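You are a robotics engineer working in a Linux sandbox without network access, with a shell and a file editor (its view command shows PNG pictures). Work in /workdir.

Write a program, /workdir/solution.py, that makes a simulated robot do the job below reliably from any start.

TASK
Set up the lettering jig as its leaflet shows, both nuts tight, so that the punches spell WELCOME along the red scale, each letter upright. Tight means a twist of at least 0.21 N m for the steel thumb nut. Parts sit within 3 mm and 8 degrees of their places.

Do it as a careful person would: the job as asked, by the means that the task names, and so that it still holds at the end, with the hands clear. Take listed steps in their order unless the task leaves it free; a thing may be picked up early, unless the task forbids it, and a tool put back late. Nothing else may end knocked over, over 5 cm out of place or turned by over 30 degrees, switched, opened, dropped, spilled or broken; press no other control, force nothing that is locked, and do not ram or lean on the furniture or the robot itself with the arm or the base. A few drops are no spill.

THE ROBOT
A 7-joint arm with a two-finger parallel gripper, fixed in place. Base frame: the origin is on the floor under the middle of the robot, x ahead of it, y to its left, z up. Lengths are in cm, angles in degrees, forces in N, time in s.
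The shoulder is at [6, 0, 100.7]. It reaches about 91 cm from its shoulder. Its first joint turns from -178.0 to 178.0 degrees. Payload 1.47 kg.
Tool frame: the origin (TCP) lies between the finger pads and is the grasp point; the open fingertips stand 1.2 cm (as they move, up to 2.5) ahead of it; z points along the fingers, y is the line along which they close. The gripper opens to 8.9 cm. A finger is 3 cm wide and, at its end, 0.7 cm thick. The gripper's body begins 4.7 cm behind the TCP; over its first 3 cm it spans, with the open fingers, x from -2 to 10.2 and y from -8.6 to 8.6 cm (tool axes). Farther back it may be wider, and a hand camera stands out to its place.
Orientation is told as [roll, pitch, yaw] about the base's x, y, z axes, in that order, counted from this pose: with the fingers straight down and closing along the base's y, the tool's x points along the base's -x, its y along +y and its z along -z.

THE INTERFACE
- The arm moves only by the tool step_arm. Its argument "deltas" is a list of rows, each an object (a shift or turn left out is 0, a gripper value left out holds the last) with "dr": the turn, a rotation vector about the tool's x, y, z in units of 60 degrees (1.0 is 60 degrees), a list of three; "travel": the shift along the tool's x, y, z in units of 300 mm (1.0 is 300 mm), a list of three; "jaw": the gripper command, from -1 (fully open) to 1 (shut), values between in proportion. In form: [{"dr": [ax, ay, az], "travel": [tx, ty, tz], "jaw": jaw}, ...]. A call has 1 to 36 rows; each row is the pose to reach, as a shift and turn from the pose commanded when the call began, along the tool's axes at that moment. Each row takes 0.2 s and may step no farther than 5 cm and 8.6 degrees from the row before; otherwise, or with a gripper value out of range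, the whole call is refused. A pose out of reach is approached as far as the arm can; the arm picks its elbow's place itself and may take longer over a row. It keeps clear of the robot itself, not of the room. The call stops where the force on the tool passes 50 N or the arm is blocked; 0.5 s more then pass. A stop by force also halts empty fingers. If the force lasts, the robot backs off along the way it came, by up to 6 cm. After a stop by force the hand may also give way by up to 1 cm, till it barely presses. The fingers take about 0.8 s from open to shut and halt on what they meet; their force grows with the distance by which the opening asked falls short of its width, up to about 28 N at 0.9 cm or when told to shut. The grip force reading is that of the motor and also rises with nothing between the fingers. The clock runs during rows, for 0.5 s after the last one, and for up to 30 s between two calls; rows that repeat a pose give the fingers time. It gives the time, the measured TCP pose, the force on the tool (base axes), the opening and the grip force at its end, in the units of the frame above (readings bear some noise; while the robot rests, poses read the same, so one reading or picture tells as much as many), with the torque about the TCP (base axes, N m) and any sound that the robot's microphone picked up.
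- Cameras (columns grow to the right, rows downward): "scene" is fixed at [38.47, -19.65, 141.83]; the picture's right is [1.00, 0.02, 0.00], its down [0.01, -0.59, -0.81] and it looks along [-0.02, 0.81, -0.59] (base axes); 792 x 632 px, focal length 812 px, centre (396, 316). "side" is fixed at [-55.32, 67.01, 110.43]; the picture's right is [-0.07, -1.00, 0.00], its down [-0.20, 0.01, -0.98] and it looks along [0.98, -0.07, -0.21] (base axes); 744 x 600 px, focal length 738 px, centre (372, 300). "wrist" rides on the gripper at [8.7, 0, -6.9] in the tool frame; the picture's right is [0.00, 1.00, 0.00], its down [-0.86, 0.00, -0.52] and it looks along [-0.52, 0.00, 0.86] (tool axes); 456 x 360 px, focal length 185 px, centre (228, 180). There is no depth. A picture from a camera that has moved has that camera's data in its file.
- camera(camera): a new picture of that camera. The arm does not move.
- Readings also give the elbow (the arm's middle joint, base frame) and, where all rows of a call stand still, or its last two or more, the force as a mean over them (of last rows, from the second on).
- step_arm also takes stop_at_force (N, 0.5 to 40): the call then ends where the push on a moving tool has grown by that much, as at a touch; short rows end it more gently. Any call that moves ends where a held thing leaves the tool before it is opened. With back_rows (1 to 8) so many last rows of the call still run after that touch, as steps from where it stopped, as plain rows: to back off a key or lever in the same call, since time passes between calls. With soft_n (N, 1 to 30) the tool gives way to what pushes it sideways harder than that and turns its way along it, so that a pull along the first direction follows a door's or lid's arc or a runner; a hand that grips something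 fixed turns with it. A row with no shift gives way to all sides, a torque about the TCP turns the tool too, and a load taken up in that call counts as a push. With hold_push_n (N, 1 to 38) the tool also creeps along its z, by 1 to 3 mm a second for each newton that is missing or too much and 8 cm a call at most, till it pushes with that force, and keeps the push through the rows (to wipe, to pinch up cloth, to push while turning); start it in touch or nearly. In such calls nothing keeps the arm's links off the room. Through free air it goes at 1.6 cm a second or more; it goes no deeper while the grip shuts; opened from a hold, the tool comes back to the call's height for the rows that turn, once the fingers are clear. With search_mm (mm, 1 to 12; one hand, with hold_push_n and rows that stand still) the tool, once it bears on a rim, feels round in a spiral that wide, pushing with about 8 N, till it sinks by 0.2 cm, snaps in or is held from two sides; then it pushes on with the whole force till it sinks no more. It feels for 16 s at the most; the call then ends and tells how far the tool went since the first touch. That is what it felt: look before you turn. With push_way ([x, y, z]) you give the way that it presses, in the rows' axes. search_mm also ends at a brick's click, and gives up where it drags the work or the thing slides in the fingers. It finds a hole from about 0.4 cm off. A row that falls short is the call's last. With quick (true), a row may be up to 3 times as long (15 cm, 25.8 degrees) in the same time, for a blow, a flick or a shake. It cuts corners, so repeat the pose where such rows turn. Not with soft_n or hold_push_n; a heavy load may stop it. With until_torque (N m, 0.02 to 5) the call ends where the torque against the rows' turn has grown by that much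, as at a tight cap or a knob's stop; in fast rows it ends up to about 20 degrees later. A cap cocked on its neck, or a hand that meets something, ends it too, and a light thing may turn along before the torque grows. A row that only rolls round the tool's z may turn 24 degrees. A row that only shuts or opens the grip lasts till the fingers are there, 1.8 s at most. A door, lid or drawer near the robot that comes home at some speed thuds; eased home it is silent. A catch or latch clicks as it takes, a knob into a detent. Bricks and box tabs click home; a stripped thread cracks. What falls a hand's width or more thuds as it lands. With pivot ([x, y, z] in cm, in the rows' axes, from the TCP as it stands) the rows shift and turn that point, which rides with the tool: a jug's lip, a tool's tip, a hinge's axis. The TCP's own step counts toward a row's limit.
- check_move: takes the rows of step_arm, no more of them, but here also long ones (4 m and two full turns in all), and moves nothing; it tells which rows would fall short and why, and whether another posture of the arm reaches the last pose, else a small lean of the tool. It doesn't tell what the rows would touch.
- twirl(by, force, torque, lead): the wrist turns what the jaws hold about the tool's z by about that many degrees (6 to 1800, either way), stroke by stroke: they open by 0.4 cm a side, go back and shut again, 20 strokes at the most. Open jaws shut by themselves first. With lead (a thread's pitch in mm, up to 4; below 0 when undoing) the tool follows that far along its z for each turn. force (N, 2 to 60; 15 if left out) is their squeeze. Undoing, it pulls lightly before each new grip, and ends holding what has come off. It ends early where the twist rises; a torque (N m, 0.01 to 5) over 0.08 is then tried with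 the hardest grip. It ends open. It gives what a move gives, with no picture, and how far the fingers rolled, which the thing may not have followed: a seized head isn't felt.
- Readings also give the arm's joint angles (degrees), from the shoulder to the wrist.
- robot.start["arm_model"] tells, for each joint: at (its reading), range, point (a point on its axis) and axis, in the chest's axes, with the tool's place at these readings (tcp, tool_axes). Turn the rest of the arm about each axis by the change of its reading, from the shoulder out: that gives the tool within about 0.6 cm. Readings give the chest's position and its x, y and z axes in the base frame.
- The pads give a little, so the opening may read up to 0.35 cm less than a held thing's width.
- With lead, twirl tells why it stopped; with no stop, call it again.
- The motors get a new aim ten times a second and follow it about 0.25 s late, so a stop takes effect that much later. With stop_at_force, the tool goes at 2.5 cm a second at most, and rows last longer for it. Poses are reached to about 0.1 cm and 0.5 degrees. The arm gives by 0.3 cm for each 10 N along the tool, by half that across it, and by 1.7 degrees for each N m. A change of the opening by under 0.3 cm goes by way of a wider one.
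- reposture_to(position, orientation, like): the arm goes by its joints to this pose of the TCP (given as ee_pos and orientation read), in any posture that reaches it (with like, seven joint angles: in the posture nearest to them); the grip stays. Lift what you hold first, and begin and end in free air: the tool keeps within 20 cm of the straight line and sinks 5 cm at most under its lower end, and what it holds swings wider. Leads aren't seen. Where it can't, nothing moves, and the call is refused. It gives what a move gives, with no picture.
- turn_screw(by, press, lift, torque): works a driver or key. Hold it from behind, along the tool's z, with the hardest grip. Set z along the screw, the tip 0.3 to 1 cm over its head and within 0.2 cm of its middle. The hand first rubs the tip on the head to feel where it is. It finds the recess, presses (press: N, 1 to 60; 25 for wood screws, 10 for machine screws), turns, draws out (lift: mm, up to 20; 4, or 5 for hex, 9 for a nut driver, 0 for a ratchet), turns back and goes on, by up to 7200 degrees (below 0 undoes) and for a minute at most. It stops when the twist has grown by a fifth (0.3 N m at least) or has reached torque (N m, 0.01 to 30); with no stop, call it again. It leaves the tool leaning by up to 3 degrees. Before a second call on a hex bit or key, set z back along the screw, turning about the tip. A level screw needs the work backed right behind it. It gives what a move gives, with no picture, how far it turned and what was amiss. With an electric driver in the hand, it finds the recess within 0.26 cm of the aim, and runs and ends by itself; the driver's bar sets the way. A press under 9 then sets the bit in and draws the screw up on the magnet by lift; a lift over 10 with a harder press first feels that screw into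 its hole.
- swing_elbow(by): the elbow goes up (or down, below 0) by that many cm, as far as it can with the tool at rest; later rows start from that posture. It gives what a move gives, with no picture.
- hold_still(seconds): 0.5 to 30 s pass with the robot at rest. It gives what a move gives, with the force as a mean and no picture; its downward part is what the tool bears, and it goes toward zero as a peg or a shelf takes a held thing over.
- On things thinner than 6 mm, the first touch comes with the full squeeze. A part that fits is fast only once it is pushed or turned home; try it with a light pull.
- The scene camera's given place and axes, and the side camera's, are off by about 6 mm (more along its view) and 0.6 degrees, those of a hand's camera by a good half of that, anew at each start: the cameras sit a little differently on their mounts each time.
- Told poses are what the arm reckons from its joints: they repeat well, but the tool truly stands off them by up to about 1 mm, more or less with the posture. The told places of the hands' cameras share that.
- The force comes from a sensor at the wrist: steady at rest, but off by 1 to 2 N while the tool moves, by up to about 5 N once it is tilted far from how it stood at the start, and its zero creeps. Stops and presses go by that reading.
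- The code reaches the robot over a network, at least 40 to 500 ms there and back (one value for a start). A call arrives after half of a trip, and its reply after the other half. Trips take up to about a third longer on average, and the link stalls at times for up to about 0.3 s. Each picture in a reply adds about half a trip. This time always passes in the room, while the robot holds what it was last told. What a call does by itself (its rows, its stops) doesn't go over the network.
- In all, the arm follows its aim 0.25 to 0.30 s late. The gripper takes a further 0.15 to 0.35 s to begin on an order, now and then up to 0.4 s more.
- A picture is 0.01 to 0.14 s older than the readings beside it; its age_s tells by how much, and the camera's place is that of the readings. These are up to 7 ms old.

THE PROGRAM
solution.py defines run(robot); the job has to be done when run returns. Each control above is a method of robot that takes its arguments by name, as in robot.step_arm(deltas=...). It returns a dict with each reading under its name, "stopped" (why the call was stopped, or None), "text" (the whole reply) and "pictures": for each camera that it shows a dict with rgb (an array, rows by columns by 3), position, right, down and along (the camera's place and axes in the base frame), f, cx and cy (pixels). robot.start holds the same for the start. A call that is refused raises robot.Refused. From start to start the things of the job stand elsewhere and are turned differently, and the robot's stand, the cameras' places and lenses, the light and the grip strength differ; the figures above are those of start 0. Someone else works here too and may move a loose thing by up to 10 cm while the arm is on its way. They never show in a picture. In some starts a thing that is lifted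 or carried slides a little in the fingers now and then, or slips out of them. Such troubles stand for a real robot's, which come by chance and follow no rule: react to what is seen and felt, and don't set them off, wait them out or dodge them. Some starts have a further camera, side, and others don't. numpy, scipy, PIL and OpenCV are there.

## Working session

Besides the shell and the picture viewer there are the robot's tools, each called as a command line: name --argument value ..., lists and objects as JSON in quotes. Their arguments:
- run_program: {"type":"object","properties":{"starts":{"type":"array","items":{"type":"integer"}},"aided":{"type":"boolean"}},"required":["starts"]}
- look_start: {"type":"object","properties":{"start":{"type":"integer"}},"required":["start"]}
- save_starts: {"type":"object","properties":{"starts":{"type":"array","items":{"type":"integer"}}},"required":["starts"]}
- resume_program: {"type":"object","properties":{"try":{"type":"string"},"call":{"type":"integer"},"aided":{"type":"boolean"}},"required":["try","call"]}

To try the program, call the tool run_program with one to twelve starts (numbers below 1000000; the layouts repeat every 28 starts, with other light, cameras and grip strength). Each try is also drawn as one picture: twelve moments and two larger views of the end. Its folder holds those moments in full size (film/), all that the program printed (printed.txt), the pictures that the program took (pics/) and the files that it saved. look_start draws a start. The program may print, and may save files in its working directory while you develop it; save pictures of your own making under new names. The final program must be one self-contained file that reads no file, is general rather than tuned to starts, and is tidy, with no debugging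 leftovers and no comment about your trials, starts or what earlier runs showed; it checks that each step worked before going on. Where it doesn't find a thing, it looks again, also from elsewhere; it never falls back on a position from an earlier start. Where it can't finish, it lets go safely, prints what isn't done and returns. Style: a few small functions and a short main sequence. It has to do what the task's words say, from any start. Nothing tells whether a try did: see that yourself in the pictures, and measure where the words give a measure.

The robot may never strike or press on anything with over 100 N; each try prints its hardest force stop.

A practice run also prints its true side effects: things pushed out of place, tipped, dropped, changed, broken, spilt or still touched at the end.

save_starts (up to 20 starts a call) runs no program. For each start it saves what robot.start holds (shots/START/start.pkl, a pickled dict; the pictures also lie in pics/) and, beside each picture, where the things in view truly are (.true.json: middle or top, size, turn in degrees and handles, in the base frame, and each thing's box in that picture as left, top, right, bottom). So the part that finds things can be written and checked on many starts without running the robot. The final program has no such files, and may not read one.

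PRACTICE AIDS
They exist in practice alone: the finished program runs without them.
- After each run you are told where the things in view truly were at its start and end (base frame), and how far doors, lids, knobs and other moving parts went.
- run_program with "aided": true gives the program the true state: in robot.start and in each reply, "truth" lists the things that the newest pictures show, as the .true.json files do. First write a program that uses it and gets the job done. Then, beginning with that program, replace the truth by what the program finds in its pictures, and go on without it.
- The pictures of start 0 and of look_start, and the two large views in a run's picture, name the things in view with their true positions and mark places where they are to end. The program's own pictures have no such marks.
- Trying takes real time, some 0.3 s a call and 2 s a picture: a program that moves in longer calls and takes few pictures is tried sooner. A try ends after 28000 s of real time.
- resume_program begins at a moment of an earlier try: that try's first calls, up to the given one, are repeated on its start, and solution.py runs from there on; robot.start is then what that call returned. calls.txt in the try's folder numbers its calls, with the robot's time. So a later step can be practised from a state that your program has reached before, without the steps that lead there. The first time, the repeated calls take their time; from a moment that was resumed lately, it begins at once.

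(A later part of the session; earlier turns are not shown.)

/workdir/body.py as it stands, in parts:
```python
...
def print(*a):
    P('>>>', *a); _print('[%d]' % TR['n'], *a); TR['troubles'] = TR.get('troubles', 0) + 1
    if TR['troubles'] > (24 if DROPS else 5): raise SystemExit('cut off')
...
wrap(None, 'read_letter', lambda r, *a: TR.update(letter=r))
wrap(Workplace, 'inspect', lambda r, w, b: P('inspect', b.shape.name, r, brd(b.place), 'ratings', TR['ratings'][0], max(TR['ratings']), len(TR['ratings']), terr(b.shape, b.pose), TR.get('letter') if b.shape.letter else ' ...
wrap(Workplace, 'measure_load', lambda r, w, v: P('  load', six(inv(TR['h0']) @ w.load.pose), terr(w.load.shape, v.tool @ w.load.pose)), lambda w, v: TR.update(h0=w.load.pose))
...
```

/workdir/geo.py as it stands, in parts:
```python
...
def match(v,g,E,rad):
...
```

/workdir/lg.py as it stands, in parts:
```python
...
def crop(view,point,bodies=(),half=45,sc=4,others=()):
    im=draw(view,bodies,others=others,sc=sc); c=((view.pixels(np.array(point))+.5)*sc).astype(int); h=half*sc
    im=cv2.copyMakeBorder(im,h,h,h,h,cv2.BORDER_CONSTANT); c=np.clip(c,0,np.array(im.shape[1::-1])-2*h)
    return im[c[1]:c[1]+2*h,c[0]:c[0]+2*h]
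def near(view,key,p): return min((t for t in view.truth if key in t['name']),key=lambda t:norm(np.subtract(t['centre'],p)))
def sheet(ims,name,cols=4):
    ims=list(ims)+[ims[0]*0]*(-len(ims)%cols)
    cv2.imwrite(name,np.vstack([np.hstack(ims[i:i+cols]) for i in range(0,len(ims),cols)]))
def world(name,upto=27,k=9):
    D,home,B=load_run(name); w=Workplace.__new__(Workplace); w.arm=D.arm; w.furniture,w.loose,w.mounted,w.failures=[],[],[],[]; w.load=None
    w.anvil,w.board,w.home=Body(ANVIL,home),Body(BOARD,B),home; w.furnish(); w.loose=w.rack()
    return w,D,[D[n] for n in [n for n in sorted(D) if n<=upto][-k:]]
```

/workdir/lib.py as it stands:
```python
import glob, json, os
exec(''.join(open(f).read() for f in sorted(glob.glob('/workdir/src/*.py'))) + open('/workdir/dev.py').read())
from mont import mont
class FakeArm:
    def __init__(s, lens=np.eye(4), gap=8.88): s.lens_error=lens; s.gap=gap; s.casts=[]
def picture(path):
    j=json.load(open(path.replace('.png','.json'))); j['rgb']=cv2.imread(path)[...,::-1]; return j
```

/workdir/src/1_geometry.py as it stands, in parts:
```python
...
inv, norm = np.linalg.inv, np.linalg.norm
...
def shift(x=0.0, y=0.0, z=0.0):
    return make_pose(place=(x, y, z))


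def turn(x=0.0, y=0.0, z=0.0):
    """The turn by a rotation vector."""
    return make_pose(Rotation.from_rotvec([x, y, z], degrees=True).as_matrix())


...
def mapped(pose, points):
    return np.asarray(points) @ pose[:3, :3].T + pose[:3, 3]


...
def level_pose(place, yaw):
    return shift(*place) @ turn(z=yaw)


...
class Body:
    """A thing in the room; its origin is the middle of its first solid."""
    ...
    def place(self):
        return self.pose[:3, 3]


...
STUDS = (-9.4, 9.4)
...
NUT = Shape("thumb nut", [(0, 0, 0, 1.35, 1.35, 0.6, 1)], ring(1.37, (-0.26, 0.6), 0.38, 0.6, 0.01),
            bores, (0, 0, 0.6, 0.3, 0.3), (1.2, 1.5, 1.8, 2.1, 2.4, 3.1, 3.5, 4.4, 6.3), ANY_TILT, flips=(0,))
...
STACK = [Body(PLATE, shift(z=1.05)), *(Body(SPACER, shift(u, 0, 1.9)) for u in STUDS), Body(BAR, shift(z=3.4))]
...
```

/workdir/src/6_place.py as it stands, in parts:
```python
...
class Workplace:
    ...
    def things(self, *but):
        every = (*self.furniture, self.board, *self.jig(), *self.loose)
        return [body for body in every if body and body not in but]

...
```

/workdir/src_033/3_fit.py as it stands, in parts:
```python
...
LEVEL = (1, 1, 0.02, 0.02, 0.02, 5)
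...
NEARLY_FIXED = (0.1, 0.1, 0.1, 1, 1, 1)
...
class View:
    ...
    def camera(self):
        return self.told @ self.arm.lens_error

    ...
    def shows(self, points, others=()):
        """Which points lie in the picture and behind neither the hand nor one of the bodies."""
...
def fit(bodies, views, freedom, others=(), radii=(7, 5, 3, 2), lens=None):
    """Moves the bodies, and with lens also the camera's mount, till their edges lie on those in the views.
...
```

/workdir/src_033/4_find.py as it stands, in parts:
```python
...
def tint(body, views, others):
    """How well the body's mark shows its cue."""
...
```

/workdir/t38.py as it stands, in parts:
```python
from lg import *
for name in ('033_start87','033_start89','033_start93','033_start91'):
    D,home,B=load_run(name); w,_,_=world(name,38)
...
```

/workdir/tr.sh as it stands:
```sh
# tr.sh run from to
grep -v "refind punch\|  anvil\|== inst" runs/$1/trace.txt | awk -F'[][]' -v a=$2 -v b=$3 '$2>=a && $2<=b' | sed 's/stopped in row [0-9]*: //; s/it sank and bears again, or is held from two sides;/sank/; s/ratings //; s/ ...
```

```bash
cd /workdir; for s in 91 106; do sed -i "s/'name': 'steel thumb nut', //; s/'size': \[2.9, 2.9, 1.3\], //" runs/036_start$s/trace.txt; sh tr.sh 036_start$s 0 400 135 | grep -v "  closed"; done
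```

```text
[34] stock -CEELM-OW [('ate', -8.0, -6.6, 1.6, 2), ('bar', -12.7, -10.9, 0.9, 19), ('cer', 11.3, -3.1, 1.1, 2), ('cer', 6.5, -4.8, 1.1,
[37] rise -0.22 level 74.18 [-6. -1. 2.6] [0.1 0.3 0.5] [0.52 0.33 0.1 -0.46 0.14 0.06]
[37] survey lens [0.46 0.21 0.31 -0.56 0.22 0.16] anvil [31.8 67.94 74.87 0. 0 -45.09] board [53.9 40.3 74.38 0 0. -44.89]
[43] inspect thumb nut True [17.2 2.1 1. ] 0.84 0.84 1 err[0.07 -0.01 -0.02] tilt 0/0 
[43] grip thumb nut cost 6.79 direct False open 4.1 lean 45 wrist 24 spare 18.1 hold [-0.67 0 2.39]
[47] closed gap 2.8 off [0.07 -0.09 -0.07] F [-0.6 0.9 2.3] hover [0.75]
[50] load [0.01 -0.03 -0.11 0 0.1 0 ] err[-0.02 0.02 -0.05] tilt 90/90
[53] set aside [-8. 1. 1.7]
[53] LYING? [48.94 46.66 76.11 25.56 87.34 -25.56] tilt 90
[78] DATA 53 78 {'centre': [49.0, 46.7, 76.1], 'yaw': 57.0, 'tilt': 90, 'foot_top_z': [74.3, 78.0]} [[-2.188188549833179e-17, 0.5391542
[78] grip thumb nut cost 4.00 direct False open 2.6 lean 0 wrist 10 spare 8.9 hold [0. 0. 2.02]
[82] closed gap 1.33 off [-0.07 0.01 -0.02] F [0. 0. -0.2] hover []
[85] load [0.04 -0.01 0.01 0 -0.02 0. ] err[0.12 -0.07 -0.01] tilt 60/120
[88] set aside [-28. -11. 0.9]
[88] TOPPLED? tilt 60
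[100] inspect thumb nut True [-27.1 -13.3 0.2] 0.04 0.76 78 err[0.02 0.15 -0.03] tilt 0/0 
[101] FLAT 88 101 {'centre': [25.3, 49.9, 74.6], 'yaw': 2.0, 'tilt': 0, 'foot_top_z': [74.0, 75.3]}
[101] grip thumb nut cost 6.46 direct False open 4.1 lean 45 wrist -72 spare 21.2 hold [-0.67 0. 2.39]
[105] closed gap 2.83 off [0.07 -0.04 -0.06] F [0.4 1.4 1.3] hover [0.63]
[108] load [0.01 0.04 -0.76 0.02 -4.84 -0.02] err[-0.52 0.46 0.09] tilt 85/90
[111] set aside [-10. 1. 1.7]
[111] LYING? [47.53 48.07 76.11 24.16 87.63 -24.16] tilt 90
[118] DATA 111 118 {'centre': [48.2, 48.1, 76.1], 'yaw': -120.0, 'tilt': 90, 'foot_top_z': [74.3, 78.0]} [[-2.2311761668140942e-17, 0.5
[118] grip thumb nut cost 4.00 direct False open 2.6 lean 0 wrist 10 spare 8.4 hold [0. 0 2.02]
[122] closed gap 1.33 off [0.03 0.01 0. ] F [0.5 -0.4 0.2] hover []
[125] load [0.08 -0.02 0.03 0.02 -0.02 0. ] err[0.02 -0.11 -0.02] tilt 60/120
[128] set aside [-28. -11. 0.9]
[128] TOPPLED? tilt 60
[140] inspect thumb nut True [-27.2 -13.4 0.2] 0.06 0.79 78 err[0.01 0.1 -0.03] tilt 0/0 
[141] FLAT 128 141 {'centre': [25.2, 49.9, 74.6], 'yaw': 90.0, 'tilt': 0, 'foot_top_z': [74.0, 75.3]}
[147] inspect thumb nut True [7.4 -13.3 0.2] 0.68 0.68 1 err[0.06 0.05 -0.03] tilt 0/0 
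[147] grip thumb nut cost 6.46 direct False open 4.1 lean 45 wrist 76 spare 22.8 hold [-0.67 0. 2.39]
[151] closed gap 2.83 off [0.05 0.06 -0.06] F [1.7 0.9 2.2] hover [0.63]
[154] load [0.03 -0.02 -0.17 0 0.03 0. ] err[-0.05 0.08 0.02] tilt 90/90
[157] set aside [-8. 1. 1.7]
[157] LYING? [48.94 46.66 76.11 25.56 87.34 -25.56] tilt 90
[182] DATA 157 182 {'centre': [49.1, 46.8, 76.1], 'yaw': -122.0, 'tilt': 90, 'foot_top_z': [74.3, 78.0]} [[-2.188188549833179e-17, 0.53
[182] grip thumb nut cost 4.00 direct False open 2.6 lean 0 wrist 10 spare 8.8 hold [0. 0 2.02]
[186] closed gap 1.29 off [-0.04 0.02 0.03] F [-0.2 0.3 -0.2] hover []
[189] load [0.51 0.47 0.02 0.01 -0.01 5. ] err[0.59 0.04 0.45] tilt 60/120
[192] set aside [-30. -11. 0.9]
[192] TOPPLED? tilt 60
[204] inspect thumb nut True [-29.9 -13.3 0.3] 0.06 0.78 78 err[0.01 0.15 0.04] tilt 9/0 
[205] FLAT 192 205 {'centre': [23.3, 51.8, 74.6], 'yaw': -142.0, 'tilt': 0, 'foot_top_z': [74.0, 75.3]}
[205] grip thumb nut cost 6.51 direct False open 4.1 lean 36 wrist 21 spare 2.0 hold [0.69 0. 2.45]
[207] >>> Trouble the thumb nut is no longer where it was
[207] real 543 pictures 87 MB 219
[34] stock -CEELM-OW [('ate', -8.1, -6.6, 1.6, 3), ('bar', -7.4, 3.2, 1.8, 23), ('cer', 18.5, 0.1, 1.1, 2), ('cer', 7.5, -3.8, 1.1, 1),
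[37] rise -0.07 level 74.05 [-24. -11. 1.9] [0. 0. 0.5] [-0.11 -0.33 -0.05 -0.67 0.07 -0.37]
[37] survey lens [-0.11 -0.37 0.01 -0.7 0.07 -0.37] anvil [24.91 67.95 74.88 0 0 -45.2 ] board [46.83 39.64 74.43 0.01 0.02 -44.95]
[43] inspect thumb nut True [10.9 -10.5 0.5] 0.71 0.71 1 err[0.13 0.07 -0.04] tilt 34/29 
[43] grip thumb nut cost 5.93 direct False open 4.1 lean 15 wrist 2 spare 18.8 hold [0.55 0 2.27]
[47] closed gap 2.85 off [-0.02 0. 0.02] F [-0.2 0.1 0.2] hover [0.38]
[50] load [-1. -0.01 -0.34 0.01 -0.02 0. ] err[-0.03 0.26 -0.91] tilt 90/85
[53] set aside [-24. -11. 0.9]
[53] LYING? [22.07 48.81 75.31 91.95 -51.2 91.95] tilt 90
[78] DATA 53 78 {'centre': [22.3, 48.8, 75.3], 'yaw': -148.0, 'tilt': 90, 'foot_top_z': [73.5, 77.2]} [[1.1779039315324018e-16, -0.8501
[78] grip thumb nut cost 4.02 direct False open 2.6 lean 0 wrist -40 spare 21.0 hold [0. 0 2.02]
[82] closed gap 1.31 off [-0.01 0.02 -0.04] F [-0.1 0.2 -0.1] hover []
[85] load [-0.01 -0.01 0.01 0 -0.02 0. ] err[-0.04 -0.03 -0.02] tilt 60/120
[88] set aside [-24. -11. 0.9]
[88] TOPPLED? tilt 60
[100] inspect thumb nut True [-22.8 -13.2 0.1] 0.04 0.78 78 err[0.07 0.08 -0.02] tilt 0/0 
[101] FLAT 88 101 {'centre': [21.3, 46.4, 74.6], 'yaw': 94.0, 'tilt': 0, 'foot_top_z': [74.0, 75.3]}
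[101] grip thumb nut cost 6.46 direct False open 4.1 lean 45 wrist 76 spare 24.5 hold [-0.67 0. 2.39]
[105] closed gap 2.85 off [0.1 0.01 -0.02] F [0.5 0.7 1.2] hover [0.55]
[108] load [0. -0.02 -0.2 -0.01 -0.06 0. ] err[0.24 -0.02 -0.1 ] tilt 90/90
[111] set aside [10. -7. 1.7]
[111] LYING? [48.96 27.62 76.15 -117.99 17.91 117.99] tilt 90
[118] DATA 111 118 {'centre': [48.8, 27.8, 76.1], 'yaw': -107.0, 'tilt': 90, 'foot_top_z': [74.3, 78.0]} [[2.4811738012876643e-17, -0.2
[118] grip thumb nut cost 4.26 direct False open 2.6 lean 0 wrist -140 spare 21.4 hold [0. 0. 2.02]
[123] closed gap 1.28 off [-0.03 -0.01 0 ] F [-0.2 0.3 0.5] hover []
[126] load [0.05 -0.03 0.01 0 -0.01 0 ] err[0.19 -0.04 -0.07] tilt 60/120
[129] set aside [-24. -7. 0.9]
[129] TOPPLED? tilt 60
[141] inspect thumb nut True [-23.1 -8.9 0.1] 0.04 0.8 78 err[0.13 0.06 -0.02] tilt 0/0 
[142] FLAT 129 142 {'centre': [24.0, 49.6, 74.6], 'yaw': 2.0, 'tilt': 0, 'foot_top_z': [74.0, 75.3]}
[148] inspect thumb nut True [15.1 -5.7 1. ] 0.71 0.71 1 err[0.21 0.06 0.02] tilt 0/0 
[148] grip thumb nut cost 6.42 direct False open 4.1 lean 45 wrist -48 spare 3.7 hold [0.67 0 2.39]
[150] >>> Trouble the thumb nut is no longer where it was
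[150] real 402 pictures 63 MB 221
```

```bash
cd /workdir; cat > rimset.py <<'E'
from lg import *
import re
def rim_sets(pattern='runs/03[6-9]_*'):
    for d in sorted(glob.glob(pattern)):
        if not os.path.exists(d+'/trace.txt'): continue
        L=[l for l in open(d+'/trace.txt') if ' DATA ' in l]
        if not L: continue
        w,D,_=world(d[5:],34)
        for l in L:
            m=re.match(r'\[\d+\] DATA (\d+) (\d+) (\{.*\}) (\[.*\])',l); n0,n1=int(m[1]),int(m[2]); t=eval(m[3]); pose=np.array(eval(m[4]))
            pose[:3,3]=t['centre']; vs=[D[n] for n in sorted(D) if n0<n<=n1]
            if 70<t['tilt']<110: yield d[5:]+'_%d'%n0,w,vs[:3],vs[4:],pose,t
if __name__=='__main__':
    ims=[]
    for name,w,close,sw,pose,t in rim_sets():
        p=pose[:3,3]; sw=sorted([v for v in sw if v.shows(p[None])[0]],key=lambda v:norm(v.camera[:3,3]-p))[:3]
        row=[crop(v,p,half=32,sc=4) for v in close+sw]; ims+=row+[row[0]*0]*(6-len(row))
    sheet(ims,'pics/a.png',6)
E
python3 rimset.py
```

```text
(no output)
```

View /workdir/pics/a.png

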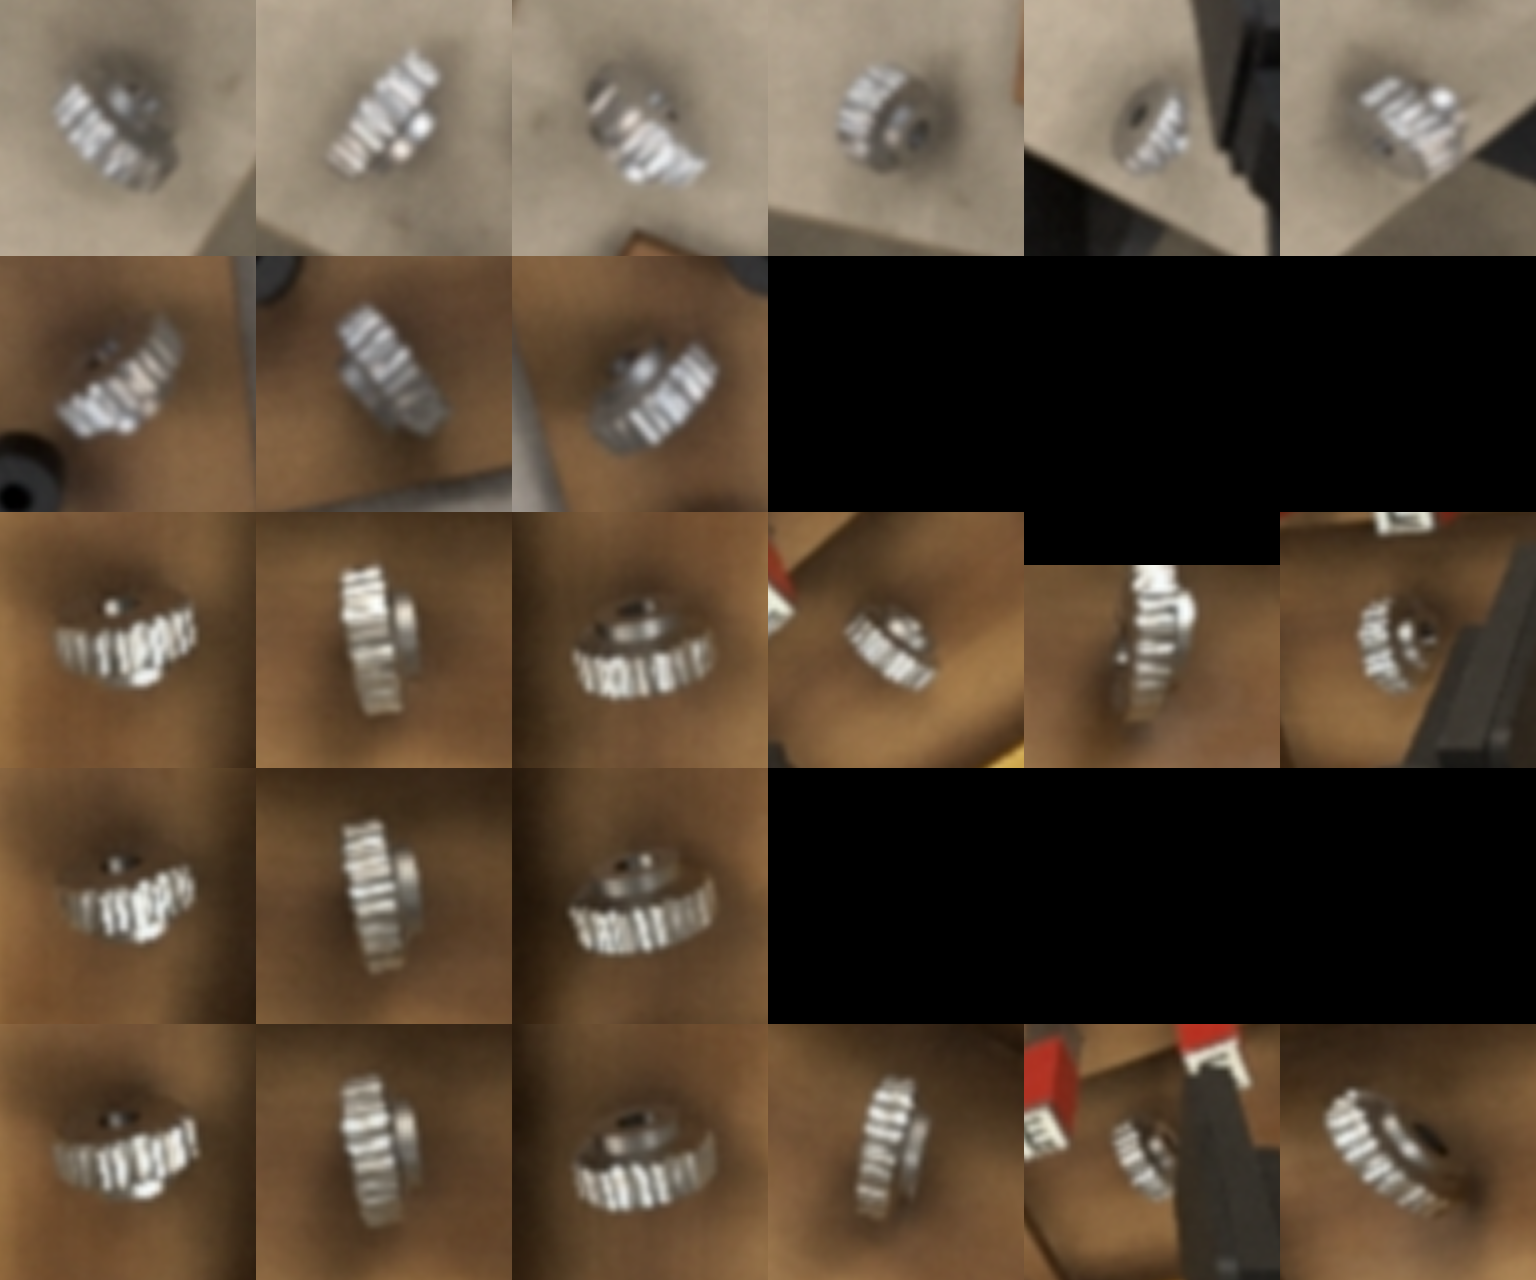

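```bash
cd /workdir; cat > t45.py <<'E'
from lg import *
import re
def test(name,n,label):
    w,D,vs=world(name,n,3)
    t=near(vs[-1],'anvil',(0,0,0))
    w.anvil.pose=level_pose((*t['centre'][:2],w.anvil.place[2]),t['yaw']); fit([w.anvil],vs,LEVEL,[w.anvil],(5,3,2))
    w.mounted=list(STACK); w.loose=[]
    out=[]
    for u in STUDS:
        p=mapped(w.anvil.pose,(u,0,5))
        if norm(vs[1].camera[:3,3]-p)>21: continue
        tn=[x for x in vs[-1].truth if 'nut' in x['name'] and norm(p-x['centre'])<1.5]
        r=[]
        for T in (shift(u,0,5.6),shift(u,0,4.8)@turn(x=180),shift(u,0,4.8)):
            b=Body(NUT,w.anvil.pose@T); s=fit([b],vs,NEARLY_FIXED,w.things(),(5,3,2))[0]; r.append('%.2f/%.2f z%.2f'%(s,tint(b,vs,w.things()),(inv(w.anvil.pose)@b.pose)[2,3]))
        print(name,n,label,u,[(x['centre'][2],x['tilt']) for x in tn],r)
test('033_start87',413,'sunk'); test('033_start103',452,'sunk')
for d in sorted(glob.glob('runs/032_*'))[:10]:
    L=[l for l in open(d+'/trace.txt') if 'inspect thumb nut True' in l and 'in anvil' in l][:1]+[l for l in open(d+'/trace.txt') if 'inspect guide bar True' in l and 'in anvil' in l][-1:]
    for l in L: test(d[5:],int(l[1:l.index(']')]),l.split()[3])
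E
python3 t45.py
```

```text
033_start87 413 sunk 9.4 [(79.7, 180)] ['0.48/0.12 z5.51', '0.79/0.00 z4.85', '0.81/0.00 z4.70']
033_start103 452 sunk 9.4 [(79.7, 180)] ['0.58/0.09 z5.45', '0.84/0.00 z4.81', '0.83/0.00 z4.63']
032_start61 213 nut -9.4 [(80.5, 0)] ['0.83/0.99 z5.59', '0.40/0.00 z5.08', '0.64/0.98 z5.31']
032_start61 191 bar -9.4 [] ['0.20/0.04 z5.54', '0.18/0.00 z4.80', '0.20/0.00 z4.79']
032_start61 191 bar 9.4 [] ['0.24/0.02 z5.52', '0.11/0.00 z4.80', '0.11/0.00 z4.85']
032_start65 160 nut -9.4 [(80.5, 0)] ['0.79/0.90 z5.64', '0.45/0.00 z4.98', '0.50/0.85 z5.16']
032_start65 136 bar -9.4 [] ['0.28/0.23 z5.46', '0.21/0.17 z4.78', '0.21/0.00 z4.86']
032_start65 136 bar 9.4 [] ['0.27/0.04 z5.47', '0.15/0.00 z4.84', '0.14/0.00 z4.88']
032_start67 152 nut -9.4 [(80.5, 0)] ['0.79/0.60 z5.65', '0.33/0.00 z5.06', '0.47/0.48 z5.17']
032_start67 130 bar -9.4 [] ['0.22/0.12 z5.55', '0.18/0.00 z4.78', '0.14/0.00 z4.81']
032_start67 130 bar 9.4 [] ['0.24/0.01 z5.51', '0.13/0.00 z4.82', '0.17/0.00 z4.85']
032_start68 156 nut -9.4 [(80.5, 0)] ['0.86/0.89 z5.59', '0.38/0.00 z5.04', '0.64/0.84 z5.32']
032_start68 134 bar -9.4 [] ['0.17/0.02 z5.54', '0.15/0.00 z4.81', '0.15/0.00 z4.80']
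032_start68 134 bar 9.4 [] ['0.33/0.02 z5.51', '0.13/0.00 z4.80', '0.13/0.00 z4.80']
032_start72 143 nut -9.4 [(80.5, 0)] ['0.75/0.56 z5.65', '0.40/0.00 z4.96', '0.46/0.40 z5.10']
032_start72 119 bar -9.4 [] ['0.17/0.35 z5.52', '0.21/0.00 z4.78', '0.21/0.00 z4.77']
032_start72 119 bar 9.4 [] ['0.31/0.07 z5.49', '0.18/0.00 z4.87', '0.19/0.00 z4.81']
032_start73 145 nut -9.4 [(80.5, 0)] ['0.77/0.49 z5.68', '0.39/0.00 z4.97', '0.49/0.34 z5.06']
032_start73 121 bar -9.4 [] ['0.21/0.09 z5.56', '0.26/0.00 z4.82', '0.27/0.00 z4.78']
032_start73 121 bar 9.4 [] ['0.29/0.05 z5.52', '0.17/0.00 z4.83', '0.17/0.00 z4.84']
032_start76 158 nut -9.4 [(80.5, 0)] ['0.73/0.79 z5.66', '0.40/0.00 z5.06', '0.52/0.69 z5.20']
032_start76 134 bar -9.4 [] ['0.28/0.12 z5.52', '0.18/0.00 z4.80', '0.17/0.00 z4.79']
032_start76 134 bar 9.4 [] ['0.24/0.03 z5.47', '0.16/0.00 z4.84', '0.14/0.00 z4.86']
032_start79 143 nut -9.4 [(80.5, 0)] ['0.81/0.88 z5.53', '0.40/0.00 z5.04', '0.68/0.85 z5.30']
032_start79 119 bar -9.4 [] ['0.20/0.05 z5.52', '0.22/0.00 z4.81', '0.21/0.00 z4.82']
032_start79 119 bar 9.4 [] ['0.28/0.05 z5.47', '0.16/0.00 z4.88', '0.19/0.00 z4.83']
032_start80 205 nut -9.4 [(80.5, 0)] ['0.70/0.56 z5.58', '0.34/0.00 z4.97', '0.44/0.45 z5.11']
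032_start80 181 bar -9.4 [] ['0.19/0.16 z5.54', '0.16/0.00 z4.80', '0.15/0.00 z4.80']
032_start80 181 bar 9.4 [] ['0.28/0.10 z5.47', '0.20/0.00 z4.76', '0.12/0.00 z4.85']
```

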